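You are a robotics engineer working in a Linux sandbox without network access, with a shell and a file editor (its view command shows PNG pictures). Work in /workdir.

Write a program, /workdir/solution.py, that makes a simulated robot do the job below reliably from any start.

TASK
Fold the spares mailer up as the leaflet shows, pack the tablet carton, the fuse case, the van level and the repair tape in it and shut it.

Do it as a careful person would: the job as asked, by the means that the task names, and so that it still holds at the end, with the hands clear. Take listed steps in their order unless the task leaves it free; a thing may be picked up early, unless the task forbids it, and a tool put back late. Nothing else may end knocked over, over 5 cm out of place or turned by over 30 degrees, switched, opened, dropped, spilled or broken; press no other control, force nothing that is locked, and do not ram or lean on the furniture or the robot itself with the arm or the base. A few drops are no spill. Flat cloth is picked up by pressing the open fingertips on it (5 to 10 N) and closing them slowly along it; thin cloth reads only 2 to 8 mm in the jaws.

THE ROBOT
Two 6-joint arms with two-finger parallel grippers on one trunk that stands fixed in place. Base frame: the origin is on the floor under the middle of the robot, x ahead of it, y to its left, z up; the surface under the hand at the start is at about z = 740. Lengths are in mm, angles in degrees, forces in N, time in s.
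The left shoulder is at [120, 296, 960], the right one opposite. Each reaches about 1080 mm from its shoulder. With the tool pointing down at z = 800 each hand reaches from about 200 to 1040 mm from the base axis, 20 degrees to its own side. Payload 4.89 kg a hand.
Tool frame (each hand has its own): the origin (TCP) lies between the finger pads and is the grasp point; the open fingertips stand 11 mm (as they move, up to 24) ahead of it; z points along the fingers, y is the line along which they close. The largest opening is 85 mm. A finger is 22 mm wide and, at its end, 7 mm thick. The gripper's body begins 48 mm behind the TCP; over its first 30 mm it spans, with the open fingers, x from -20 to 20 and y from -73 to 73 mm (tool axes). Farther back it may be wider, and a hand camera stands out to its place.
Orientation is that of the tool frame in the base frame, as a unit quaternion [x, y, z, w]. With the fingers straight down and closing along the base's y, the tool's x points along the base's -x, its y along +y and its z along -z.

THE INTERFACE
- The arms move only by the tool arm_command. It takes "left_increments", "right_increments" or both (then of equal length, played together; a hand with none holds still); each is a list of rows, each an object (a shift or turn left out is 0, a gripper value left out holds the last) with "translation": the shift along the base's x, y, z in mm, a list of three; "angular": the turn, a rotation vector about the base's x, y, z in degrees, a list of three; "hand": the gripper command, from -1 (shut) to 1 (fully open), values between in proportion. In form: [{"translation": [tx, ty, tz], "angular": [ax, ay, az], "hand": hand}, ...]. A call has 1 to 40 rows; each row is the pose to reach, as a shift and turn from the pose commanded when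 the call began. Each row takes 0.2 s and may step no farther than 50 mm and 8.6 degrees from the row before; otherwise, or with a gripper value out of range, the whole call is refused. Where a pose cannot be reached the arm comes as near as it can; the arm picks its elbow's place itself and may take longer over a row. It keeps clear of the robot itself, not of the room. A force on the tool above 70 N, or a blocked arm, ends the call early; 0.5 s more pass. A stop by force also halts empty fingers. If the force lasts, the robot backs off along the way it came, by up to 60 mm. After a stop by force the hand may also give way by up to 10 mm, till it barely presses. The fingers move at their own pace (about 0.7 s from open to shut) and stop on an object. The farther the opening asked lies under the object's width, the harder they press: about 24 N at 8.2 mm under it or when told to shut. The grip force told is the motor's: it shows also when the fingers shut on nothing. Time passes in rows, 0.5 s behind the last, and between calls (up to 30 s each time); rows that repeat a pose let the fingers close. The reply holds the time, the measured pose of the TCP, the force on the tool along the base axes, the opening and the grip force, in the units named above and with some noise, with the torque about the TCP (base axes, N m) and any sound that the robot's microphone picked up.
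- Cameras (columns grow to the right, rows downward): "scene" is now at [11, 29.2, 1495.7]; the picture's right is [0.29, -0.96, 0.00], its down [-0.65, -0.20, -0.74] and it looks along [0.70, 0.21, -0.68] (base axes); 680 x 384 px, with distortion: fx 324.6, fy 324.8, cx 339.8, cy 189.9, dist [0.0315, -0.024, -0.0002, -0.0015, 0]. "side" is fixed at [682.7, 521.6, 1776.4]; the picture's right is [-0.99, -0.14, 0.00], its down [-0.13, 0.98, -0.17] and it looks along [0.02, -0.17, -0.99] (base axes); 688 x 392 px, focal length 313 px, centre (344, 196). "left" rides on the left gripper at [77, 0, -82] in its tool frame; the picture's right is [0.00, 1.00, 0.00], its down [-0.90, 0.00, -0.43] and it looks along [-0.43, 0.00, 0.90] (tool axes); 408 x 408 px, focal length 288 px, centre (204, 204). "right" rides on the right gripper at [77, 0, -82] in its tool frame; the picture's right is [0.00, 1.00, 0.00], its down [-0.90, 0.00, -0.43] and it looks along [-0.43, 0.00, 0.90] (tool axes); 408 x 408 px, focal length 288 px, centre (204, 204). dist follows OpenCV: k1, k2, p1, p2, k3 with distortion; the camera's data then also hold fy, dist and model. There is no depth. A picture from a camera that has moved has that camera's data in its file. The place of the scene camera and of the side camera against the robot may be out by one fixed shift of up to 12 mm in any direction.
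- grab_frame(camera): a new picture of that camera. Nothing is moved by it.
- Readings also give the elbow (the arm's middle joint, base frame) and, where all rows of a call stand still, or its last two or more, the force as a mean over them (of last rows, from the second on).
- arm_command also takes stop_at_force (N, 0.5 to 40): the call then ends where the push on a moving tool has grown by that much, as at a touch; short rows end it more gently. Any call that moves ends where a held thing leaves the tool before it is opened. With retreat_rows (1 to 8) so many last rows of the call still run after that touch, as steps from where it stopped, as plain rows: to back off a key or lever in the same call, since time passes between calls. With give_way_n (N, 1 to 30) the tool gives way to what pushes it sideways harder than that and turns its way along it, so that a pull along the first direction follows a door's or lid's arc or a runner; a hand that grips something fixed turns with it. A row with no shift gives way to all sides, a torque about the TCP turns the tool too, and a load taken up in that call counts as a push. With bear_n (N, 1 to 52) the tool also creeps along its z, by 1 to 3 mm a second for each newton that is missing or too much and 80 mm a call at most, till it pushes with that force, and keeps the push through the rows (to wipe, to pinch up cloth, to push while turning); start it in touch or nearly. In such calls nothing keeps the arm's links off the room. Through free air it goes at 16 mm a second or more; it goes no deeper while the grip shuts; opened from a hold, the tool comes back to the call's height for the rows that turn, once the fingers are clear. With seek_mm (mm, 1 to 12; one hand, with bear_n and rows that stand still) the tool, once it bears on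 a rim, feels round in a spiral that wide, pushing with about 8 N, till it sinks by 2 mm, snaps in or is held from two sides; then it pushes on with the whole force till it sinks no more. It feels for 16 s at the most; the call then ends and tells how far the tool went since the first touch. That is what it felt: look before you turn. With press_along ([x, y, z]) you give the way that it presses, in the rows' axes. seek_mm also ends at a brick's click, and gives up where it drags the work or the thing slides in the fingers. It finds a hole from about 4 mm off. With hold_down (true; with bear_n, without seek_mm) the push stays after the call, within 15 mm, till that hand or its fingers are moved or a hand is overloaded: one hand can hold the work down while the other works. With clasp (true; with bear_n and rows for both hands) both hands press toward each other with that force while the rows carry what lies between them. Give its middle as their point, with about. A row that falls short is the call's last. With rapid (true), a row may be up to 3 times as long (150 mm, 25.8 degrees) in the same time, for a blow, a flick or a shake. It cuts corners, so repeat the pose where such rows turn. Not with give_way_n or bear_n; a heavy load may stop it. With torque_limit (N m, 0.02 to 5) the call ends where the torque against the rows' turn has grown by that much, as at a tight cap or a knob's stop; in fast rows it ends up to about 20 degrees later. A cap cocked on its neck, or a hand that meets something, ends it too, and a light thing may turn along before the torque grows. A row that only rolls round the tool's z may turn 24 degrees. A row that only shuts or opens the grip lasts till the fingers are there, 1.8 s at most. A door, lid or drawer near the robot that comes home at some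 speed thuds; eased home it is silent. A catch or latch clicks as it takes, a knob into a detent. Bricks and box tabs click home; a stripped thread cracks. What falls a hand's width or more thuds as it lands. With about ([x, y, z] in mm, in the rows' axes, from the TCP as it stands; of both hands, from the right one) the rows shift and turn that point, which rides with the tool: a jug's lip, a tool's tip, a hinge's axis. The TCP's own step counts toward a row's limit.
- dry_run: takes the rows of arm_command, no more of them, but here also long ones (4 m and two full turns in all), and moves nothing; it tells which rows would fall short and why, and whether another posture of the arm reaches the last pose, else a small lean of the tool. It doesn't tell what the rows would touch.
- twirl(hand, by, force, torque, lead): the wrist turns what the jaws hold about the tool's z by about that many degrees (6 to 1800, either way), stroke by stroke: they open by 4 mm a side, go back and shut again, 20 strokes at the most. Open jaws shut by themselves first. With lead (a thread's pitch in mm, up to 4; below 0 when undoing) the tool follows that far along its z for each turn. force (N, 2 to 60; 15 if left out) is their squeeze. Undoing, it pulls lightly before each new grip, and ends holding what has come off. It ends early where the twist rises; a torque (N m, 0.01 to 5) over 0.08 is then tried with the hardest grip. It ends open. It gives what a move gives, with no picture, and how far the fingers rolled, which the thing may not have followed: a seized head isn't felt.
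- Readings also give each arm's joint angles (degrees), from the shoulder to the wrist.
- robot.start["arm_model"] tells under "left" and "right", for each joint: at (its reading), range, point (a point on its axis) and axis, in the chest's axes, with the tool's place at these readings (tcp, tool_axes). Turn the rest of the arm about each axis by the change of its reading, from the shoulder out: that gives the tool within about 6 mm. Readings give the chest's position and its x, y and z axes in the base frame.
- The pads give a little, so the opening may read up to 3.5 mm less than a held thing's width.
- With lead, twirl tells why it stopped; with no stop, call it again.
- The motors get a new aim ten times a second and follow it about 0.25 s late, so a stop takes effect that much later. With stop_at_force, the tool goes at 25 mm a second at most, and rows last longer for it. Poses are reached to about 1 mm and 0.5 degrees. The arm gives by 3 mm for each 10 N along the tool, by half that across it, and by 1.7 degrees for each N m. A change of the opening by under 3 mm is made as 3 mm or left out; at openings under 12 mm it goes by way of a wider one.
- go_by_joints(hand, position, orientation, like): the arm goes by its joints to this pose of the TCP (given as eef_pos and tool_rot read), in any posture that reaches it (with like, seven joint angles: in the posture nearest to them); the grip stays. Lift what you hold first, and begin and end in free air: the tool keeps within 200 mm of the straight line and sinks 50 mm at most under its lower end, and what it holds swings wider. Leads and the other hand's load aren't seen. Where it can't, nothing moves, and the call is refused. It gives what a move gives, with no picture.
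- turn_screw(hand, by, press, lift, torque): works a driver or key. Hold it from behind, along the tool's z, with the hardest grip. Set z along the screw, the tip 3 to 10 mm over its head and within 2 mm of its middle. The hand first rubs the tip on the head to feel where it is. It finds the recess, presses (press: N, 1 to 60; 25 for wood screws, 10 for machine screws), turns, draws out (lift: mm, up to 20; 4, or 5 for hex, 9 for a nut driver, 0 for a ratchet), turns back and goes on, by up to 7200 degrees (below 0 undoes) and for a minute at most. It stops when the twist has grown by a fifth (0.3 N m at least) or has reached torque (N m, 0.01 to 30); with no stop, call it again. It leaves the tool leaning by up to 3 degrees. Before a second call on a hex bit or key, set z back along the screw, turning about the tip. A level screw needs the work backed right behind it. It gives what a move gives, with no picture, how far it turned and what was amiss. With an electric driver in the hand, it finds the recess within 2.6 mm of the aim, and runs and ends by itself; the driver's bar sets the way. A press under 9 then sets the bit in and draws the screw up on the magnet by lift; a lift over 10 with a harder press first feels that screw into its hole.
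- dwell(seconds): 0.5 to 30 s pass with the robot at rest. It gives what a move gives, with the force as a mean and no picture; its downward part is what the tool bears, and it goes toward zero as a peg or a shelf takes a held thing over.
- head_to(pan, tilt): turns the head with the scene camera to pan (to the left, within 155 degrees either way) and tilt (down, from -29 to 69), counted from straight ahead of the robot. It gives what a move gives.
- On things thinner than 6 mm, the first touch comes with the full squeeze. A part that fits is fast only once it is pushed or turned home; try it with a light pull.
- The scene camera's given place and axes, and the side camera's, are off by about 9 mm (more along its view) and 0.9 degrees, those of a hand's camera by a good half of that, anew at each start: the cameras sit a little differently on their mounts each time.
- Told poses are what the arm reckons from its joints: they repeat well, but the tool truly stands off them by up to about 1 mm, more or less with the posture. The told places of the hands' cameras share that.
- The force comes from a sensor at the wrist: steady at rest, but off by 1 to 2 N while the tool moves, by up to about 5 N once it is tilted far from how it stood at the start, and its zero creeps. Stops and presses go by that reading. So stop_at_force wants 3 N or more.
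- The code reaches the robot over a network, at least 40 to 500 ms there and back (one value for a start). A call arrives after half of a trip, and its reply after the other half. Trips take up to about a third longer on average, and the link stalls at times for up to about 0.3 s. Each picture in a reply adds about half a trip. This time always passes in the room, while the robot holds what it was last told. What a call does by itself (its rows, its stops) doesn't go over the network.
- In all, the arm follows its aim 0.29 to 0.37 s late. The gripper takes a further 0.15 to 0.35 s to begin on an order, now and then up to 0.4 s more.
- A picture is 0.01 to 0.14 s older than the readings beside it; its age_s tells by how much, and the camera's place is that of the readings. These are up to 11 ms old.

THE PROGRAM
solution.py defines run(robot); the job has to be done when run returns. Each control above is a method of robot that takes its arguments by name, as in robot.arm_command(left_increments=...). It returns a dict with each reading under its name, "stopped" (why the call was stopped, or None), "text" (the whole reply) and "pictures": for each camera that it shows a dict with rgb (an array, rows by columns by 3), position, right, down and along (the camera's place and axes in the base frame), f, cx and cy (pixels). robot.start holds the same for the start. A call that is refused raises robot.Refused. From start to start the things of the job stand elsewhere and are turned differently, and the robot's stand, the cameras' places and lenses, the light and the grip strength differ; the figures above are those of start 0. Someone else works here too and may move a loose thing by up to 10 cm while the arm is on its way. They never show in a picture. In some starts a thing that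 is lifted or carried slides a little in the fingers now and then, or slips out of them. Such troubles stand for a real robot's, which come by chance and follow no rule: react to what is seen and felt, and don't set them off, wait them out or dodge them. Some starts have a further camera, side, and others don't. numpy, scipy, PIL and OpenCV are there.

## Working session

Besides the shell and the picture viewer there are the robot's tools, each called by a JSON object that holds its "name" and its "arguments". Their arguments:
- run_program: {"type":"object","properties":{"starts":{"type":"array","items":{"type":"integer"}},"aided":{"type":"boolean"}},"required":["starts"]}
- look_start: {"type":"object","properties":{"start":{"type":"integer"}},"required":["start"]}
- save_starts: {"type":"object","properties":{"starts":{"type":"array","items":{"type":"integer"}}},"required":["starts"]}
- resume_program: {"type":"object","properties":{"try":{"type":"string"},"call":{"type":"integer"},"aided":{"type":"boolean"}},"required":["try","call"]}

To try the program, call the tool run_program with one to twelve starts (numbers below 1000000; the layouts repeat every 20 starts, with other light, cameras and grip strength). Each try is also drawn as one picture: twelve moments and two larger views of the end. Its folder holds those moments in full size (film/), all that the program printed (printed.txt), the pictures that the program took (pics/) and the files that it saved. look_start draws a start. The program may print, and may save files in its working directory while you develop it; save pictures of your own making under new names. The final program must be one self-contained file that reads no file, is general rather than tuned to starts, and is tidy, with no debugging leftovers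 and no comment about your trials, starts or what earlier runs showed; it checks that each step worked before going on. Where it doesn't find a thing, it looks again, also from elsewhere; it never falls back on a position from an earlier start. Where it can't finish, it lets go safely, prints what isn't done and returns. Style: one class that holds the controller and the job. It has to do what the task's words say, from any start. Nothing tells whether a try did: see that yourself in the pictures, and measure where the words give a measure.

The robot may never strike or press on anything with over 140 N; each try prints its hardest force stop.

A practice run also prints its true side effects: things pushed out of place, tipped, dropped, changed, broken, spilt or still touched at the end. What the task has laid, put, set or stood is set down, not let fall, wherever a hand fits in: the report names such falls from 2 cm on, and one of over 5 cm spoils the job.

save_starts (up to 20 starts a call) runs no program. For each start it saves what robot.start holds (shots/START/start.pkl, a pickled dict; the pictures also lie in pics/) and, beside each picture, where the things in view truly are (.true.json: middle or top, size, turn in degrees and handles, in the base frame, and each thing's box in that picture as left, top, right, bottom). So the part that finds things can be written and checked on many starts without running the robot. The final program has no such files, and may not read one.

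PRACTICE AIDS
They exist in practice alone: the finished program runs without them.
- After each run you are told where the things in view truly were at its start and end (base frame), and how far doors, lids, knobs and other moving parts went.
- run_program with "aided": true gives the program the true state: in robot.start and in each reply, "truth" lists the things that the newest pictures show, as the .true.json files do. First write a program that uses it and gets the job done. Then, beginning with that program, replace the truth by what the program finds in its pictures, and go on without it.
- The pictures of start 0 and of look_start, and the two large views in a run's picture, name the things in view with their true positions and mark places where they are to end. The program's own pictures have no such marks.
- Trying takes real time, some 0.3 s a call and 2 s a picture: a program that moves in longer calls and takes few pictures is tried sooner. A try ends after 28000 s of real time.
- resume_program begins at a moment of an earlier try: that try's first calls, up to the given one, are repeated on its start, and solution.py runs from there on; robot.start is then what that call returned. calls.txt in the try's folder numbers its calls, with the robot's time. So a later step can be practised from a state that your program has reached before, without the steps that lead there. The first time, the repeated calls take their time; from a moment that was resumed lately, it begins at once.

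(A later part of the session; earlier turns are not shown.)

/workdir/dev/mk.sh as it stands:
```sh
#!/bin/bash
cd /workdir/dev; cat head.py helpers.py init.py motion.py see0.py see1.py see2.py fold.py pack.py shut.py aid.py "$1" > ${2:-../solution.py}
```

```bash
cd /workdir; cat src/c_see.py src/dev.py src/mk.sh
```

```text
    # ------------------------------------------------------------------ seeing the table

    def picture(self, camera):
        shot = self.robot.grab_frame(camera=camera)["pictures"][camera]
        return {**shot, "position": np.array(shot["position"], float)}

    def look(self, hand):
        """A picture from a hand in free air, once it has come to rest."""
        self.go(hand, self.aim[hand])
        self.aim[hand] = Pose(*self.measured(hand), self.aim[hand].gap)
        return remounted(self.picture(hand), self.mount_errors[hand])

    def watch(self, hand, point, height):
        """A picture of a point of the table from above, or aslant if it is far."""
        self.park(HAND[-SIDE[hand]])
        home = homeward(hand, point)
        for slant in range(0, 56, 4):
            pose = swung(overlook(point, height, home), point, heading(home + 90), slant)
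            pose = shifted(pose, UP * max(0, TABLE + height - pose.p[2]))
            if spare_reach(hand, pose) > 15:
                break
        self.travel(hand, pose)
        return self.look(hand)

    def views(self):
        """Pictures of the whole table: from the head, turned several ways, and then from the hands."""
        for pan, tilt in ((8, 47), (28, 42), (-12, 45)):
            for hand in SIDE:
                self.park(hand)
            self.take_readings(self.robot.head_to(pan=pan, tilt=tilt))
            yield self.picture("scene")
        for side, hand in HAND.items():
            for ahead, aside in ((0, 200), (250, 250), (300, 0)):
                yield self.watch(hand, self.workplace + vec(ahead, -side * aside, 0), 330)

    def find_table(self, shot):
        """Finds the table's outline and what stands on it."""
        centre = vec(680, 0, TABLE)
        points, colours, seen = plan_view(shot, centre, 850, 4.0)
        colours = cv2.GaussianBlur(colours, (0, 0), 1) + 4
        middle = seen & (np.linalg.norm(points - centre, axis=2) < 200)
        warmth = np.log(colours[..., 0] / colours[..., 2])
        wood = (seen & (points[..., 0] > 100) & (warmth > 0.62 * np.median(warmth[middle]))
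                & (colours[..., 0] > 0.3 * np.median(colours[middle, 0])))
        labels, _ = ndimage.label(ndimage.binary_opening(wood, iterations=2))
        if not labels[middle].any():
            raise RuntimeError("no table is to be seen")
        top = ndimage.binary_fill_holes(labels == np.bincount(labels[middle & (labels > 0)]).argmax())
        hull = cv2.fillPoly(np.zeros(top.shape, "u1"), [cv2.convexHull(np.argwhere(top)[:, ::-1].astype("i4"))], 1)
        rim = (top & ~ndimage.binary_erosion(top) & ndimage.binary_erosion(seen, iterations=3)
               & ~ndimage.binary_erosion(hull, iterations=25))

        def sides(angle):
            found = []
            for outward in (heading(angle + 90), heading(angle + 180), heading(angle - 90)):
                offsets = (points[rim] - centre) @ outward
                votes = ndimage.gaussian_filter1d(np.histogram(offsets, 500, (0, 1000))[0].astype(float), 2)
                found.append((votes.max() ** 2, 2 * votes.argmax() + 1))
            return np.array(found).T

        angle = max(np.arange(-30, 90, 0.5), key=lambda a: sides(a)[0].sum())
        front, end, back = sides(angle)[1]
        self.edge, self.inward, self.depth = heading(angle), heading(angle - 90), front + back
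        self.corner = centre - self.inward * front - self.edge * end
        labels, _ = ndimage.label(ndimage.binary_opening((self.inside_table(points) > 25) & seen & ~top, iterations=2))
        standing = points[(labels > 0) & (np.bincount(labels.ravel())[labels] > 900)][::3]
        # The leaflet leans back over the table behind its foot.
        taken = np.vstack([standing + self.inward * behind for behind in (0, 50, 100, 150, 200)] + [centre * 10])
        self.fixtures = cKDTree(taken[:, :2])

    def refine_edge(self, shot):
        """Puts the table's front edge right by a picture from a hand, which is truer than the head's."""
        points, colours, seen = plan_view(shot, self.origin, 330, 2.0)
        wood, inside = brownish(colours, seen), (points - self.corner) @ self.inward

        def share(middle):
            strip = seen & (abs(inside - middle) < 4)
            return wood[strip].mean() if strip.sum() > 100 else np.nan

        step, offset = max((np.nan_to_num(share(offset + 4) - share(offset - 4)), offset) for offset in range(-50, 51, 2))
        if step > 0.35:
            self.corner = self.corner + self.inward * offset

    def inside_table(self, points):
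        """How far points lie inside the table's outline."""
        local = (np.atleast_2d(points)[..., :2] - self.corner[:2]) @ np.array([self.edge[:2], self.inward[:2]]).T
        return np.minimum(local.min(-1), self.depth - local[..., 1])

    def calibrate(self, hand):
        """Finds how a hand's camera sits on its mount, from four views of the table."""
        centre, shots = self.workplace + vec(60, 0, 0), []
        for swing, back, height in ((-45, 70, 230), (0, -60, 190), (45, 70, 230), (0, 0, 270)):
            azimuth = homeward(hand, centre) + swing
            self.go(hand, overlook(centre + heading(azimuth) * back, height, azimuth))
            shots.append(self.look(hand))
        self.mount_errors[hand] = self.mount_error(shots, centre)
        self.park(hand)

    def mount_error(self, shots, centre):
        """The error of a camera's mount that makes its pictures of the table's grain agree."""
        views = []
        for shot in shots:
            points, colours, seen = plan_view(shot, centre, 330, 1.0)
            usable = brownish(colours, seen) & (self.inside_table(points) > 10) & (self.gaps(points).min(0) > 40)
            grey = np.log(colours.sum(2) + 12)
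            detail = cv2.GaussianBlur(grey, (0, 0), 1.2) - cv2.GaussianBlur(grey, (0, 0), 7)
            views.append((np.clip(128 + 900 * detail, 0, 255).astype("u1"), ndimage.binary_erosion(usable, iterations=14)))
        pairs = []
        for (a, (first, here)), (b, (second, there)) in combinations(enumerate(views), 2):
            marks = cv2.goodFeaturesToTrack(first, 150, 0.02, 9, mask=(here & there).astype("u1"), blockSize=9)
            if marks is None:
                continue
            moved = cv2.calcOpticalFlowPyrLK(first, second, marks, None, winSize=(21, 21), maxLevel=2)[0]
            back = cv2.calcOpticalFlowPyrLK(second, first, moved, None, winSize=(21, 21), maxLevel=2)[0]
            good = np.linalg.norm(back - marks, axis=2)[:, 0] < 0.3
            spots = [points[0, 0] + np.pad(cells[good, 0, ::-1], ((0, 0), (0, 1))) for cells in (marks, moved)]
            pairs.append([(shots[i], np.column_stack(project(shots[i], at)[:2])) for i, at in zip((a, b), spots)])

        def misfits(error):
            spots = [[table_points(remounted(shot, error), pixels) for shot, pixels in pair] for pair in pairs]
            return np.concatenate([(a - b)[:, :2].ravel() for a, b in spots] + [error / (5, 5, 5, 0.6, 0.6, 0.6)])

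        error = np.zeros(6)
        for scale in (3.0, 0.5):
            error = optimize.least_squares(misfits, error, loss="cauchy", f_scale=scale).x
        return error

    # ------------------------------------------------------------------ seeing the mailer

    def search_mailer(self, shot, centre, radius, yaws, cell):
        """The likeliest place and heading of the mailer over a wide area, by its level edges."""
        points, directions, _ = visible_edges(self.angles, (shot["position"] - centre) @ turn(UP, np.mean(yaws)))
        half, layers, places = int(300 / cell), [], []
        for height in (2.0, 60.0):
            chosen = (abs(points[:, 2] - height) < 5) & (abs(directions[:, 2]) < 0.2)
            if chosen.any():
                grid, colours, seen = plan_view(shot, centre, radius + 300, cell, height)
                layers.append((chosen, cv2.GaussianBlur(edge_field(colours, seen), (0, 0), 3.5 / cell)))
        for yaw in yaws:
            rotation, score = turn(UP, yaw), 0
            for chosen, field in layers:
                i, j, _ = np.round(points[chosen] @ rotation.T / cell + half).astype(int).T
                dx, dy, _ = rotation @ directions[chosen].T
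                stencil = np.zeros((2 * half + 1, 2 * half + 1, 2), "f4")
                stencil[i, j] = np.column_stack([dx * dx - dy * dy, -2 * dx * dy])
                score = score + cv2.matchTemplate(field, stencil, cv2.TM_CCORR)
            i, j = np.unravel_index(score.argmax(), score.shape)
            places.append((score.max(), vec(*grid[i + half, j + half, :2], TABLE), yaw))
        return max(places, key=lambda place: place[0])[1:]

    def fit_mailer(self, shot, field, origin, yaw):
        """Improves a guess at the mailer's place.  Returns how well it fits, the place and the heading."""
        edges = visible_edges(self.angles, (shot["position"] - origin) @ turn(UP, yaw))
        change = np.zeros(3)
        for blur, step in ((3.0, 4.0), (1.0, 1.5)):
            soft = cv2.GaussianBlur(field, (0, 0), blur)
            best = optimize.minimize(
                lambda c: -edge_match(shot, soft, edges, origin + vec(c[0], c[1], 0), yaw + c[2] / 2).mean(), change,
                method="Nelder-Mead", options={"initial_simplex": change + step * np.eye(4, 3), "xatol": 0.05})
            change = best.x
        return -best.fun, origin + vec(change[0], change[1], 0), yaw + change[2] / 2

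    def best_fit(self, shot, field):
        """As `fit_mailer`, from where the mailer was last or, if that is clearly better, from a search round there."""
        near = self.fit_mailer(shot, field, self.origin, self.yaw)
        far = self.fit_mailer(shot, field, *self.search_mailer(shot, self.origin, 130, self.yaw + np.arange(-30, 31, 2), 2.5))
        return far if far[0] > 1.15 * near[0] else near

    def track(self, shot, shapes=({},)):
        """Measures the mailer's place, and which of some shapes it has, in a picture.  Tells whether it was found."""
        colours = shot["rgb"].astype("f4")
        field, fits = edge_field(colours, np.ones(colours.shape[:2], bool)), []
        for self.angles in [{**self.angles, **shape} for shape in shapes]:
            fits.append((*self.best_fit(shot, field), self.angles))
        fit, origin, yaw, self.angles = max(fits, key=lambda found: found[0])
        if fit > 0.1:
            self.origin, self.yaw, self.view = origin, wrap(yaw), (shot, field)
        return fit > 0.1

    def find_blank(self):
        """Measures the blank's place with the left hand; looks all over the table if it is not where it was."""
        def found():
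            return any(self.track(self.watch("left", self.world(0, 20, 0), height)) for height in (250, 340))

        if self.origin is not None and found():
            return
        for shot in self.views():
            middle = self.corner + self.edge * 550 + self.inward * 280
            self.origin, self.yaw = self.search_mailer(shot, middle, 380, np.arange(-180, 180, 2.5), 3.0)
            if found():
                return
        raise RuntimeError("the blank is not to be seen")

    def locate(self, side, first=None, shapes=({},)):
        """Measures the mailer's place with the hand of this side, from a second point of view if need be."""
        for pose in (first or self.lookout(side), self.top_view(side), self.lookout(side)):
            self.travel(HAND[side], pose)
            if self.track(self.look(HAND[side]), shapes):
                return
        raise RuntimeError("the mailer is not to be seen")

    def crease_angle(self, name, least, most):
        """The angle of a panel's crease that agrees best with the picture in which the mailer was last found."""
        shot, field = self.view
        soft, eye = cv2.GaussianBlur(field, (0, 0), 1.3), self.local(shot["position"])
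        moving = [name]
        for panel, (parent, *_) in PANELS.items():
            moving += [panel] * (parent in moving)

        def fit(angle):
            edges = visible_edges({**self.angles, name: angle}, eye)
            matches = edge_match(shot, soft, edges, self.origin, self.yaw)[np.isin(edges[2], moving)]
            return matches.sum() / np.sqrt(len(matches) + 1)

        return float(max(range(least, most + 1, 2), key=fit))

    # ------------------------------------------------------------------ seeing the things

    def spot_item(self, shot, name, centre, radius, cell, floor=0.0):
        """The place and heading of a thing that is `floor` over the table and near `centre`, or None."""
        length, width, height = ITEMS[name]
        points, colours, seen = plan_view(shot, centre, radius + 60, cell, floor + height / 2)
        seen &= self.inside_table(points) > -30
        body, key = item_colours(name, colours, seen)
        labels, _ = ndimage.label(ndimage.binary_closing(ndimage.binary_opening(body), iterations=int(np.ceil(2 / cell))))
        eye, found = shot["position"] - UP * (TABLE + floor), []
        for label in np.unique(labels[key & (labels > 0)]):
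            blob = labels == label
            if (blob & key).sum() * cell ** 2 < 0.04 * length * width or (ndimage.binary_dilation(blob) & ~seen).any():
                continue
            outline = cv2.convexHull((points[blob] - eye)[:, :2].astype("f4"))[:, 0]
            foot, top = (outline * float((eye[2] - z) / (eye[2] - height / 2)) for z in (0, height))
            area, core = cv2.intersectConvexConvex(foot, top)
            if area < 0.2 * length * width:
                continue
            angle = cv2.minAreaRect(core)[2]
            for yaw in (angle, angle + 90):
                # The far edges are those of the top; the near ones take in a side, too, if it is lit.
                frame = turn(UP, yaw)[:2, :2]
                low, high = (top @ frame).min(0), (top @ frame).max(0)
                excess = high - low - (length, width) + 1
                flank = np.clip(excess, 0, np.maximum(0, np.maximum(low, -high)) * height / (eye[2] - height))
                misfit = abs(excess - flank).max()
                if misfit < 5 + 5 * cell:
                    found.append((misfit, vec(*(eye[:2] + frame @ (low + high + np.sign(low) * flank) / 2), TABLE), yaw))
        return min(found, key=lambda place: place[0])[1:] if found else None

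    def sight(self, name, shot):
        """Measures a thing's place in a picture from a hand.  Tells whether it was found."""
        place = self.spot_item(shot, name, self.items[name][0], 130, 0.8)
        self.items[name] = place or self.items[name]
        return bool(place)

    def search_items(self, names):
        """Looks all over the table for these things."""
        missing = list(names)
        for shot in self.views():
            for name in missing[:]:
                place = self.spot_item(shot, name, self.workplace + vec(220, 120, 0), 600, 2.0)
                if place:
                    self.items[name] = place
                    missing.remove(name)
            if not missing:
                return
        raise RuntimeError(f"the {missing[0]} is not to be seen")

    def look_at_item(self, name, hand):
        """Measures a thing's place with a hand; looks all over the table if it is not where it was."""
        for _ in range(3):
            if any(self.sight(name, self.watch(hand, self.items[name][0], height)) for height in (150, 280)):
                return
            self.search_items([name])
            hand = self.nearer_hand(name)
        raise RuntimeError(f"the {name} is not to be made out")

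    def nearer_hand(self, name):
        return min(SIDE, key=lambda hand: np.linalg.norm(self.items[name][0][:2] - ARM_AXIS[hand]))

    def lies_in_mailer(self, name):
        """Whether a thing's colour shows inside the mailer's walls, in the picture in which that was last found."""
        length, width, height = ITEMS[name]
        points, colours, seen = plan_view(self.view[0], self.origin, 150, 1.0, STOWAGE[name][2] + height)
        inside = (abs(self.local(points)[..., :2]) < (90, 55)).all(2)
        return (item_colours(name, colours, seen)[1] & inside).sum() > 0.15 * length * width

    def gaps(self, points, but=None):
        """For each thing that lies about, how far the points are from it."""
        gaps = [np.full(points.shape[:-1], np.inf)]
        for name, (centre, yaw) in self.items.items():
            if name != but:
                beyond = abs((points - centre) @ turn(UP, yaw))[..., :2] - vec(*ITEMS[name][:2]) / 2
                gaps.append(np.linalg.norm(np.maximum(beyond, 0), axis=-1) + np.minimum(beyond.max(-1), 0))
        return np.array(gaps)

    def clearance(self, points, but=None):
        """The least distance from points to the leaflet and to the things that lie about."""
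        points = np.atleast_2d(points)
        return min(self.gaps(points, but).min(), self.fixtures.query(points[:, :2], distance_upper_bound=120)[0].min())

    def elbow_room(self, hand, pose):
        """How far an arm stays from the leaflet, which is 265 high and leans back by half of that."""
        points = skeleton(hand, pose)
        heights = np.minimum(points[:, 2] - TABLE, 265)
        across = self.fixtures.query(points[:, :2] - np.outer(heights / 2, self.inward[:2]), distance_upper_bound=120)[0]
        return np.hypot(across, points[:, 2] - TABLE - heights).min() - ARM_RADIUS

    def choose_workplace(self):
        """A place that both hands reach, with table under the mailer and room from the leaflet."""
        facing = turn(UP, WORK_YAW)
        borne = np.array([(x, y, 0) for x, y in ((98, -57), (-98, -57), (140, -15), (-140, -15))]) @ facing.T
        covered = np.vstack([BLANK[::4], [(x, y, 0) for x in (250, 320) for y in (-40, 40)]]) @ facing.T

        def cost(place):
            room = self.fixtures.query((place + covered)[:, :2], distance_upper_bound=50)[0].min()
            return (np.linalg.norm((place - vec(520, 0, TABLE)) * (1.5, 1, 1))
                    + 5 * max(0, 40 - self.inside_table(place + borne).min())
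                    + 3 * max(0, 620 - self.depth + (place - self.corner) @ self.inward)
                    + 5 * max(0, 50 - room))

        return min((vec(x, y, TABLE) for x in range(440, 601, 10) for y in range(-100, 121, 10)), key=cost)

    def survey(self):
        self.find_table(next(self.views()))
        self.workplace = self.choose_workplace()
        self.search_items(ITEMS)
        for hand in SIDE:
            self.calibrate(hand)
        for name in reversed(ITEMS):
            self.look_at_item(name, self.nearer_hand(name))
        self.find_blank()
        self.refine_edge(self.view[0])



# ---------------------------------------------------------------- development wrapper
import builtins, json, inspect, time
np.set_printoptions(suppress=True,precision=1)
LOG=[]; MOCK=False; DBG=None
def print(*a):
    LOG.append(' '.join(str(x) for x in a))
    if MOCK: builtins.print(*a)
    else: open('log.txt','w').write('\n'.join(LOG)+'\n')
NAMES={'front wall':'front','back wall':'back','tuck flap':'tuck','left lid wing':'left wing','right lid wing':'right wing'}
class Spy:
    def __init__(s,robot):
        s._r=robot; s.start=robot.start; s.Refused=robot.Refused; s.tr={}; s.n=0; s.fresh={}; s.take(robot.start)
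    def take(s,o):
        if o.get('truth'): s.fresh={}
        for t in o.get('truth',[]) or []:
            n=t['name'].replace('spares mailer ',''); n=NAMES.get(n,n)
            if 'centre' in t and n in list(ITEMS)+['spares mailer'] and n in s.tr and not MOCK:
                d=vec(*t['centre'])-s.tr[n]['centre']
                if n in ITEMS and np.linalg.norm(d)>15 and t['centre'][2]<752 and s.tr[n]['centre'][2]<752: print('   MOVED',s.n,n,d)
            s.tr[n]=t; s.fresh[n]=t
    def __getattr__(s,name):
        f=getattr(s._r,name)
        def call(**kw):
            o=f(**kw); s.take(o); s.n+=1
            if o.get('stopped') and not MOCK and 'as much as' not in o['stopped']: print('   STOP',s.n,o['stopped'][:110],where())
            for l in o.get('text','').split('\n'):
                if any(w in l for w in ('short','sound','click','thud','heard')): print('   TEXT',s.n,l[:200],where())
            return o
        return call
def where(): return '/'.join([f.function for f in inspect.stack() if f.function not in('where','call','move','go','insist','<module>','<genexpr>','<listcomp>','f','run','jaws')][:2])
def short(n): return ''.join(w[0] for w in n.split()) if ' ' in n else n
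class Dev(MailerJob):
    def __init__(s,robot):
        super().__init__(Spy(robot)); s.shots=[]; s.aided=bool(robot.start.get('truth'))
    def picture(s,camera):
        shot=super().picture(camera)
        if not MOCK:
            s.shots.append(dict(n=s.robot.n,camera=camera,truth=dict(s.robot.fresh),alltruth=dict(s.robot.tr),origin=s.origin,yaw=s.yaw,angles=dict(s.angles),items=dict(s.items),mounts=s.mount_errors.copy(),table=[s.corner,s.edge,s.inward,s.depth,s.workplace],readings={k:v for k,v in s.readings.items() if k not in('pictures','truth','arm_model','text')},caller=[f.function for f in inspect.stack()[1:7]]))
            json.dump(s.shots,open('shots.json','w'),default=lambda o:np.asarray(o).tolist())
        return shot
    def tag(s): return f"{s.robot.n} t{s.readings['t']:.0f}"
    def hands(s): return ' | '+' '.join(f"{h[0].upper()} {np.round(s.readings[h+'_wrist_force'])} {s.opening(h)}" for h in('left','right'))
    def state(s):
        m=s.robot.tr.get('spares mailer')
        if not m or s.origin is None: return ''
        return 'off %s %.1f tilt %s '%(s.local(vec(*m['centre']))[:2],wrap(m['yaw']-s.yaw),m['tilt'])+' '.join(f"{short(k)}={t['now']:.0f}" for k,t in s.robot.fresh.items() if 'now' in t and abs(t['now'])>2 and abs(t['now']-s.angles[k])>2.5)
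    def note(s,tag,*cams):
        if s.aided and not MOCK:
            for c in cams: s.picture(c)
        print(s.tag(),tag,s.state() if cams else '',s.hands())
    def best_fit(s,*a):
        r=super().best_fit(*a); s.fits.append('%.2f'%r[0]); return r
    def track(s,shot,*a):
        s.fits=[]; o=s.origin; r=super().track(shot,*a)
        print(s.tag(),'track',s.shots[-1]['camera'][0],r,'/'.join(s.fits),'moved %.0f'%np.linalg.norm(s.origin-o),s.state()); return r
    def crease_angle(s,name,*a):
        r=super().crease_angle(name,*a); print('      crease',name,r,'true',s.robot.fresh.get(name,{}).get('now')); return r
    def sight(s,name,shot):
        r=super().sight(name,shot); t=s.robot.tr.get(name)
        print(s.tag(),'sight',short(name),r,*([(s.items[name][0]-t['centre'])[:2],round(wrap(s.items[name][1]-t['yaw'],180))] if t else [s.items[name][0][:2]])); return r
    def hold_of(s,name,hand,e):
        r=super().hold_of(name,hand,e); t=s.robot.tr.get(name)
        print(s.tag(),'hold',short(name),'seen',(r-e)[:2],*(['true',vec(*t['centre'])-UP*ITEMS[name][2]/2-s.aim[hand].p-e] if t else []),s.hands(),s.readings[hand+'_grasp_force']); return r
    def lies_in_mailer(s,name):
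        r=super().lies_in_mailer(name); t=s.robot.tr.get(name)
        if r: print(s.tag(),'in',short(name),r,*([s.local(vec(*t['centre']))] if t else []))
        return r
    def refine_edge(s,shot):
        c=s.corner; super().refine_edge(shot); print('table',c,bearing(s.edge),s.depth,'edge shift %.0f'%((s.corner-c)@s.inward),'now %.0f'%(s.corner@s.inward),'work',s.workplace,'mounts',s.mount_errors)
def after(name,*cams):
    def f(s,*a,**k):
        try: return getattr(MailerJob,name)(s,*a,**k)
        finally: s.note(name+str([x if isinstance(x,(str,int)) else round(float(x)) for x in a if np.isscalar(x)]),*cams)
    setattr(Dev,name,f)
for n in('twist','slide','pick','set_down','pinch','draw_nearer'): after(n)
for n in('fetch_blank','latch_side_wall','wait'): after(n,'scene')
def run(robot):
    import pickle
    class J(Dev):
        def survey(j):
            super().survey(); pickle.dump(dict(corner=j.corner,edge=j.edge,inward=j.inward,depth=j.depth,fixtures=j.fixtures.data,workplace=j.workplace),open('survey.pkl','wb'))
    j=J(robot); j.run(); j.note('end','scene')

#!/bin/bash
# mk.sh [extra runner]  -> dev build in ../solution.py
cd /workdir/src; cat a_head.py b_motion.py c_see.py d_items.py e_fold.py f_shut.py dev.py $1 > ${2:-../solution.py}
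```

```bash
cd /workdir; cat src/d_items.py src/f_shut.py; ls runs runs/028*
```

```text
    # ------------------------------------------------------------------ handling the things

    def crowding(self, name, hand, pose):
        """By how much the fingers, a low camera and the arm come too near to other things in this pose."""
        fingers = [pose.p + pose.R @ (x, way * (pose.gap / 2 + 7), z) for way in (-1, 1) for x, z in ((-8, 15), (8, 15), (8, -15))]
        camera = pose.p + pose.R @ CAMERA
        return (max(0, 16 - self.clearance(fingers, name)) + max(0, 40 - self.elbow_room(hand, pose))
                + max(0, min(35 - self.clearance(camera, name), TABLE + 50 - camera[2])))

    def plan_grasp(self, name, hand, packing=False):
        """The plainest grasp of a thing within the hand's reach, or None.

        For packing, the jaws span the thing's width and the hand leans, so that it will clear the lid.
        """
        centre, yaw = self.items[name]
        length, width, height = ITEMS[name]
        home, is_round = homeward(hand, centre), length == width
        ways = (product((0, 2), (20, 14), (0,)) if packing else product(range(4), (0, 12, 22, 30, 37, 43), (0, 1)))
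        grasps = []
        for (quarter, tilt, off_centre), skew in product(ways, (0, -10, 10, -20, 20, -30, 30)):
            along, span = (width, length) if quarter % 2 else (length, width)
            square = (home if is_round else yaw) + 90 * quarter
            gap = span if is_round else (span + 22 * abs(sind(skew))) / cosd(skew)
            if gap > 69 or abs(wrap(square + skew - home)) > 105 or (is_round and off_centre):
                continue
            out = heading(square + skew)
            rotation = axes(-out * sind(tilt) - UP * cosd(tilt), out)
            tips = centre + heading(square) * off_centre * (along / 2 - 17) + UP * max(height - 12, 4 + 11 * sind(tilt))
            pose = Pose(tips - rotation[:, 2] * finger_length(span), rotation, min(OPEN, gap + 26))
            if min(spare_reach(hand, shifted(pose, UP * rise)) for rise in (0, 40)) > 7:
                cost = (abs(tilt - 20 * packing) + (0.1 if is_round else 1.5) * abs(skew)
                        + 6 * off_centre + 30 * (quarter % 2) + 8 * self.crowding(name, hand, pose))
                grasps.append(Grasp(cost, pose, span))
        return min(grasps, key=lambda grasp: grasp.cost, default=None)

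    def holds(self, hand):
        """Whether the part-shut jaws are kept apart by a thing."""
        return self.opening(hand) > self.aim[hand].gap + 1

    def draw_nearer(self, name):
        """Drags a far thing toward an arm, with the fingertips on its top.  Tells whether an arm could."""
        centre = self.items[name][0]
        for hand in (self.nearer_hand(name), HAND[-SIDE[self.nearer_hand(name)]]):
            home = heading(homeward(hand, centre))
            touch = fingertip_on(hand, centre + UP * ITEMS[name][2] - home * 12, 48)
            if 2 < spare_reach(hand, touch) < 160 and self.elbow_room(hand, touch) > 20:
                self.park(HAND[-SIDE[hand]])
                self.rub(hand, touch, lambda pose: shifted(pose, home * 55, pace=5.0), 4)
                self.look_at_item(name, hand)
                return True
        return False

    def pick(self, name, hand, packing=False):
        """Takes a thing that has just been looked at, and lifts it off the table.  Returns the grasp."""
        missed = False
        for _ in range(5):
            planned, grasp = self.items[name][0], self.plan_grasp(name, hand, packing)
            if not grasp:
                raise RuntimeError(f"the {name} is out of reach")
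            near = drawn_back(shifted(grasp.pose, UP * 26), 12)
            self.park(HAND[-SIDE[hand]])
            self.travel(hand, drawn_back(near, 50))
            self.go(hand, near)
            # From so near, the fingers may hide its outline: a look from above then has to do.
            missed = not self.sight(name, self.look(hand)) and not missed
            if missed:
                self.look_at_item(name, hand)
            elif np.linalg.norm(self.items[name][0] - planned) < 8:
                break
        else:
            raise RuntimeError(f"the {name} does not lie still")
        pose = shifted(grasp.pose, self.items[name][0] - planned, pace=SLOW)
        if self.go(hand, pose, stop_at_force=8):
            raise RuntimeError(f"a finger met something beside the {name}")
        self.jaws(hand, grasp.span - (7 if name == "repair tape" else 9))
        self.go(hand, shifted(self.aim[hand], UP * 30, pace=SLOW))
        if not self.holds(hand) or self.opening(hand) > grasp.span + 5:
            self.go(hand, shifted(self.aim[hand], -UP * 28, pace=SLOW), stop_at_force=4)
            raise RuntimeError(f"the {name} was not gripped")
        return grasp._replace(pose=pose)

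    def haul(self, hand, goal):
        """Carries a thing to a pose: as low as it is held, but over any card in the way, the arm over the leaflet."""
        start = self.aim[hand]
        card = self.world(0, 0, 0) + np.vstack(
            [EDGES[name][0] @ R.T + p for name, (R, p) in folded(self.angles).items()]) @ turn(UP, self.yaw).T
        near = cKDTree(np.linspace(start.p, goal.p, 30)[:, :2]).query(card[:, :2])[0] < 100
        height = max(start.p[2], goal.p[2], card[near, 2].max(initial=0) + 45)
        for extra in range(0, 101, 20):
            way = [shifted(pose, UP * (height + extra - pose.p[2]), pace=35.0) for pose in (start, goal)]
            if min(self.elbow_room(hand, row) for row in self.rows(hand, way) if row.p[2] > height + extra - 1) > 25:
                break
        self.go(hand, *way, goal)

    def set_down(self, name, hand, goal, play, *way):
        """Lowers a thing along a way until it rests at `goal`, and lets go of it."""
        if not self.holds(hand):
            raise RuntimeError(f"the {name} slipped out")
        self.go(hand, *way, shifted(goal, UP * 5, pace=SLOW), shifted(goal, -UP * 9, pace=3.0), stop_at_force=4)
        if self.aim[hand].p[2] > goal.p[2] + 12:
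            raise RuntimeError(f"something is in the way of the {name}")
        self.jaws(hand, self.opening(hand) + play)
        self.go(hand, shifted(self.aim[hand], UP * 30, pace=SLOW), drawn_back(shifted(self.aim[hand], UP * 45), 55, pace=FAST))

    def put_back(self, name, hand, grasp):
        """Returns a thing that is still in the hand to where it was taken from."""
        if self.holds(hand):
            home = grasp.pose._replace(gap=None)
            self.go(hand, shifted(self.aim[hand], UP * 20, pace=SLOW))
            self.haul(hand, shifted(home, UP * 30))
            self.set_down(name, hand, home, 20)

    def work_ground(self):
        """Points of the table that the blank and the hands need at the place of work."""
        lanes = [(side * x, y, 0) for side in HAND for x in (190, 250, 310, 370) for y in (-50, 20, 90)]
        return self.workplace + np.vstack([BLANK, lanes]) @ turn(UP, WORK_YAW).T

    def within_reach(self, points, side, margin=0):
        """Which points the hand of this side reaches with ease, its arm passing wide of the mailer's lid."""
        out = points[..., :2] - ARM_AXIS[HAND[side]]
        lid = (self.workplace + heading(WORK_YAW + 90) * LID_PLANE)[:2] - ARM_AXIS[HAND[side]]
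        reach = np.linalg.norm(out, axis=-1)
        passing = np.linalg.norm(lid - out * np.clip(out @ lid / reach ** 2, 0, 1)[..., None], axis=-1)
        aside = side * (points - self.workplace) @ heading(WORK_YAW)
        return np.min([reach - 425, 885 - reach, passing - 160, aside], axis=0) > margin

    def plan_move(self, name, hand):
        """Where this hand had best put a thing, to be out of the way and ready for packing: the cost and the spot."""
        grasp = self.plan_grasp(name, hand)
        spots = np.array([(x, y, TABLE) for x in range(250, 900, 10) for y in range(-500, 700, 10)])
        busy = cKDTree(np.vstack([self.work_ground(), swept([(self.origin, self.yaw)] + self.route())])[:, :2])
        room, apart = busy.query(spots[:, :2])[0], self.gaps(spots, name).min(0)
        leaflet = self.fixtures.query(spots[:, :2])[0]
        # Until the blank has been fetched, the left side is kept for it.
        sides = HAND if self.angles["front"] else (1,)
        usable = (np.any([self.within_reach(spots, side, 15) for side in sides], axis=0) & (room > 62) & (apart > 55)
                  & (leaflet > 90) & (self.inside_table(spots) > 50) & ((spots - self.corner) @ self.inward < self.depth - 210))
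        costs = (np.maximum(0, 90 - room) + 1.5 * np.maximum(0, 75 - apart) + np.maximum(0, 140 - leaflet)
                 + np.maximum(0, 90 - self.inside_table(spots)) + 0.05 * np.linalg.norm(spots - self.workplace, axis=1)
                 + 15 * (np.linalg.norm(spots[:, :2] - ARM_AXIS[HAND[-SIDE[hand]]], axis=1) < 900))
        for cost, spot in sorted(zip(costs[usable], spots[usable]), key=lambda option: option[0]) if grasp else ():
            goal = self.placing(name, hand, grasp, spot)
            if spare_reach(hand, goal) > 30 and self.crowding(name, hand, goal) < 3:
                return grasp.cost + cost, hand, spot
        return np.inf, hand, None

    def placing(self, name, hand, grasp, spot):
        """The pose that sets a thing down on a spot, with the hand turned toward its arm."""
        centre = self.items[name][0]
        turned = swung(grasp.pose, centre, UP, homeward(hand, spot) - bearing(grasp.pose.R[:, 0]))
        return shifted(turned, spot - centre)

    def set_aside(self, name):
        """Moves a thing to a free spot, with the hand that does that best."""
        self.look_at_item(name, self.nearer_hand(name))
        for _ in range(6):
            cost, hand, spot = min(self.plan_move(name, hand) for hand in SIDE)
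            if cost < 160 or not self.draw_nearer(name):
                break
        if spot is None:
            raise RuntimeError(f"there is no way to move the {name}")
        grasp = self.pick(name, hand)
        goal = self.placing(name, hand, grasp, spot)._replace(gap=None)
        try:
            self.haul(hand, shifted(goal, UP * 30))
            self.set_down(name, hand, goal, 20)
        except RuntimeError:
            self.put_back(name, hand, grasp)
            raise
        self.items[name] = (spot, self.items[name][1] + bearing(goal.R[:, 0]) - bearing(grasp.pose.R[:, 0]))
        self.park(hand)

    def clear_way(self, way):
        """Sets aside what the blank would run into, on this way or at the place of work.  Tells whether it did."""
        gaps = [self.gaps(points)[1:].min(1) for points in (swept([(self.origin, self.yaw)]), swept(way), self.work_ground())]
        crowding = [name for name, now, passing, working in zip(self.items, *gaps) if passing < min(8, now - 3) or working < 18]
        for name in crowding:
            self.insist(self.set_aside, name)
        return bool(crowding)

    def side_of(self, name):
        return 1 if self.local(self.items[name][0])[0] > 0 else -1

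    def handy(self, name):
        """Whether a thing lies where the hand of its side can take it for packing."""
        side = self.side_of(name)
        grasp = self.plan_grasp(name, HAND[side], packing=True)
        return self.within_reach(self.items[name][0], side) and grasp and grasp.cost < 150

    def bring_nearer(self):
        for name in sorted(self.items, key=lambda name: np.linalg.norm(self.items[name][0] - self.workplace)):
            if not self.handy(name):
                self.insist(self.set_aside, name)

    def stow(self, name):
        """Puts a thing in its place in the mailer."""
        side = self.side_of(name)
        hand = HAND[side]
        self.park(HAND[-side])
        self.locate(side)
        if self.lies_in_mailer(name):
            return
        self.look_at_item(name, hand)
        if not self.handy(name):
            self.set_aside(name)
            raise RuntimeError(f"the {name} had to be moved first")
        if self.side_of(name) != side:
            raise RuntimeError(f"the {name} lies on the other side now")
        grasp = self.pick(name, hand, packing=True)
        centre = self.items[name][0]
        facing = swung(grasp.pose, centre, UP, self.yaw - 90 - bearing(grasp.pose.R[:, 0]), gap=None)
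        try:
            if self.local(centre)[1] > 140:
                self.haul(hand, shifted(grasp.pose, self.world(side * 245, 140, 30) - centre, gap=None))
            self.haul(hand, shifted(facing, self.world(side * 245, -10, 30) - centre))
            centre = self.hold_of(name, hand, centre - facing.p)
            goal = facing._replace(p=self.world(*STOWAGE[name]) - centre)
            above = shifted(goal, self.along(0, -14, 74 - STOWAGE[name][2]), pace=35.0)
            self.go(hand, shifted(self.aim[hand], UP * 44, pace=BRISK), above, above)
            self.set_down(name, hand, goal, 7, shifted(goal, UP * 25, pace=SLOW))
        except RuntimeError:
            self.put_back(name, hand, grasp)
            raise
        self.locate(side, self.top_view(side))
        if not self.lies_in_mailer(name):
            raise RuntimeError(f"the {name} does not show in the mailer")

    def hold_of(self, name, hand, expected):
        """Where the middle of a thing's underside is from the TCP, as it may have slid in the fingers."""
        shot = self.look(hand)
        middle = self.aim[hand].p + expected
        place = self.spot_item(shot, name, middle, 60, 0.6, middle[2] - TABLE)
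        slid = np.zeros(3) if place is None else (place[0] - middle) * (1, 1, 0)
        return expected + slid * (np.linalg.norm(slid) > 5)

    def pack(self):
        for name in ITEMS:
            self.insist(self.stow, name, tries=6)
            del self.items[name]

    # ------------------------------------------------------------------ shutting

    def fold_tuck_flap(self):
        """The left hand holds the lid by its edge while the right one sweeps the tuck flap past square."""
        def on_lid(back, pace=FAST):
            return drawn_back(self.tip((-77, LID_PLANE, 106), (cosd(25), 0, -sind(25)), UP, 60.0, pace), back)

        def on_flap(angle, pace=SLOW):
            y, z = 40 * vec(-sind(angle), cosd(angle)) + 1.5 * vec(cosd(angle), sind(angle))
            y += np.interp(angle, (0, 50, 75, 105), (12, 7, 7, -7))
            return self.tip((-35, LID_PLANE + y, 169.2 + z), -UP, (1, 0, 0), pace=pace)

        self.locate(-1)
        self.go("left", self.leaning(-1, (-200, 0, 210), 45, 60.0), on_lid(100), on_lid(100), on_lid(0, BRISK))
        self.pinch("left", "lid")
        self.locate(1)
        for deepest in (108, 116, 124):
            start = on_flap(-20, BRISK)
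            self.go("right", self.leaning(1, (60, -20, 270), 0, x=(1, -1, 0)), *[shifted(start, UP * 55, pace=FAST)] * 3,
                    start, *map(on_flap, np.linspace(-20, deepest, 15)))
            self.wait(4)
            self.go("right", on_flap(85), on_flap(60), shifted(on_flap(60), UP * 70, pace=BRISK), self.leaning(1, (60, -20, 270), 0, x=(1, -1, 0)))
            self.check_pinch("left", "lid")
            self.angles["tuck"] = 56.0
            self.locate(1, self.top_view(1))
            self.angles["tuck"] = self.crease_angle("tuck", 0, 90)
            if self.angles["tuck"] > 44:
                self.let_go(-1)
                return
        raise RuntimeError("the tuck flap will not stay bent")

    def crease_wing(self, side, deepest):
        """Folds a wing of the upright lid forward with one finger, and then squeezes it toward the lid."""
        flat = vec(side, 0, 0)
        z, x = unit(-flat - UP), unit(UP - flat)

        def at(angle, pace):
            clear = 1.5 + max(13.5 * cosd(angle) - 7 * sind(angle), 6.3 * cosd(angle), 0)
            ahead, out = 30 * sind(angle) - clear * cosd(angle), 30 * cosd(angle) + clear * sind(angle)
            gap = max(ahead + np.interp(angle, (110, 145), (17, 1.5)), 14 if angle < 90 else 0)
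            return self.open_tips(vec(side * (87 + out), LID_PLANE - ahead + gap / 2, 106) - x * 11, z, x, gap, pace)

        start = at(-30, BRISK)
        self.go(HAND[side], self.leaning(side, (side * 200, 30, 190), 45, x=x), *[drawn_back(start, 70, pace=FAST)] * 3,
                start, *[at(angle, SLOW) for angle in np.linspace(-30, deepest, 20)])
        self.wait(4)
        back = [at(angle, BRISK) for angle in np.arange(deepest - 18, deepest / 2, -18)]
        self.go(HAND[side], *back, drawn_back(back[-1], 60, pace=BRISK), self.lookout(side))

    def fold_wing(self, side):
        """The other hand holds the front wall while this one creases a wing of the lid till it stays square."""
        wing = HAND[side] + " wing"
        self.pinch_front_wall(-side, 30.0, 5, 31)
        self.go(HAND[-side], shifted(self.aim[HAND[-side]], -UP * 4, pace=SLOW))
        self.locate(side)
        for deepest in (160, 164, 168):
            self.crease_wing(side, deepest)
            self.angles[wing] = 90.0
            self.locate(side, self.top_view(side))
            if self.crease_angle(wing, 0, 120) >= 80:
                self.let_go(-side)
                return
        raise RuntimeError(f"the {wing} will not stay in")

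    def lid_pose(self, elevation, lean, gap, pace=SLOW):
        """The right hand with one finger on the lid, near its edge, and the other before the tuck flap."""
        outward, normal = vec(0, -cosd(elevation), sind(elevation)), vec(0, sind(elevation), cosd(elevation))
        touch = vec(0, 59, 59.8) + 84 * outward + 1.5 * normal
        middle = touch - gap / 2 * vec(0, cosd(lean), sind(lean))
        return self.open_tips(middle, (0, sind(lean), -cosd(lean)), (1, 0, 0), gap, pace)

    def measure_lid(self, view):
        """Measures the lid's angle, beginning with whichever fits best of a few, from upright to shut."""
        self.locate(1, view, [{"lid": lid, "tuck": tuck} for lid, tuck in ((0, 58), (28, 62), (54, 66), (72, 88), (90, 88))])
        # The rim of the open tray looks much like a shut lid, but the contents show.
        if self.angles["lid"] > 60 and any(map(self.lies_in_mailer, ITEMS)):
            self.angles.update(lid=0, tuck=58)
        self.angles["lid"] = self.crease_angle("lid", max(0, self.angles["lid"] - 16), min(94, self.angles["lid"] + 16))

    def shut_lid(self):
        """Brings the lid down with the tuck flap held in, so that it passes behind the front wall."""
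        self.park("left")
        if self.angles["lid"]:
            self.measure_lid(self.lookout(1))
        else:
            self.locate(1)
        start, self.angles["lid"] = 90 - self.angles["lid"], 90.0
        self.go("right", self.leaning(1, (120, 40, 260), 20, x=(1, 0, 0)))
        if start > 25:
            wide = shifted(self.lid_pose(start + 2, 60 - start, 66.0, BRISK), self.along(0, 10 * sind(start), 10 * cosd(start) - 3))
            self.go("right", *[drawn_back(wide, 70, pace=FAST)] * 3, wide, wide,
                    *[self.lid_pose(e, 62 - e, 34.0) for e in np.linspace(start, 22, 17)],
                    *[self.lid_pose(21, lean, gap) for lean, gap in ((30, 40.0), (20, 50.0), (10, 60.0), (0, 66.0))])
        else:
            self.go("right", *[self.lid_pose(start + 15, 0, 66.0, FAST)] * 2)
        self.go("right", *[self.lid_pose(e, 0, 66.0, 5.0) for e in (14, 8, 3)])
        self.go("right", shifted(self.aim["right"], -UP * 12, pace=3.0), stop_at_force=15)
        self.wait(3)
        self.go("right", shifted(self.aim["right"], UP * 30, pace=SLOW), self.lookout(1))
        self.wait(3)
        for view in (self.lookout, self.top_view):
            self.measure_lid(view(1))
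            if self.angles["lid"] < 86:
                raise RuntimeError("the lid will not stay shut")

    def shut(self):
        self.insist(self.fold_tuck_flap)
        for side in (-1, 1):
            self.insist(self.fold_wing, side, tries=2)
        self.insist(self.shut_lid)

    # ------------------------------------------------------------------ the job

    def free_hands(self):
        for hand in SIDE:
            with suppress(RuntimeError):
                self.back_off(hand)

    def insist(self, step, *arguments, tries=3):
        """Runs a step; after a mishap both hands let go and the step begins anew."""
        for _ in range(tries - 1):
            try:
                return step(*arguments)
            except RuntimeError as mishap:
                print(f"Trying again: {mishap}.")
                self.free_hands()
        return step(*arguments)

    def run(self):
        stages = [("finding the things", self.survey), ("folding the mailer", self.fold),
                  ("packing it", self.pack), ("shutting it", self.shut)]
        try:
            while stages:
                stages[0][1]()
                del stages[0]
            print("The mailer is folded, packed and shut.")
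        except (RuntimeError, self.robot.Refused) as mishap:
            print(f"Stopped: {mishap}.  Not done: {', '.join(name for name, _ in stages)}.")
        try:
            self.free_hands()
            for hand in SIDE:
                self.park(hand)
        except (RuntimeError, self.robot.Refused) as mishap:
            print(f"The hands could not be drawn back all the way: {mishap}.")


def run(robot):
    MailerJob(robot).run()
runs:
002_start4
003_start4
004_start4
005_start4
006_start4
007_start4
008_start4
009_start4
010_start4
011_start4
011_start6
011_start9
012_start14
013_start17
014_start0
014_start17
014_start4
015_start4
016_start17
016_start4
017_start0
017_start4
018_start0
018_start4
019_start4
020_start4
021_start20
021_start21
021_start23
021_start24
021_start26
021_start29
021_start32
021_start34
021_start38
021_start39
022_start14
022_start9
023_start14
024_start40
024_start41
024_start42
024_start43
024_start44
024_start45
024_start46
024_start47
024_start48
024_start49
025_start60
025_start62
025_start63
025_start69
026_start62
027_start3
028_start83
028_start84
028_start86
028_start90
028_start94
028_start99

runs/028_start83:
calls.txt
film
film.png
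log.txt
pics
printed.txt
shots.json
solution.py
survey.pkl

runs/028_start84:
calls.txt
film
film.png
log.txt
pics
printed.txt
shots.json
solution.py
survey.pkl

runs/028_start86:
calls.txt
film
film.png
log.txt
pics
printed.txt
shots.json
solution.py
survey.pkl

runs/028_start90:
calls.txt
film
film.png
log.txt
pics
printed.txt
shots.json
solution.py
survey.pkl

runs/028_start94:
calls.txt
film
film.png
log.txt
pics
printed.txt
shots.json
solution.py
survey.pkl

runs/028_start99:
calls.txt
film
film.png
log.txt
pics
printed.txt
shots.json
solution.py
survey.pkl
```

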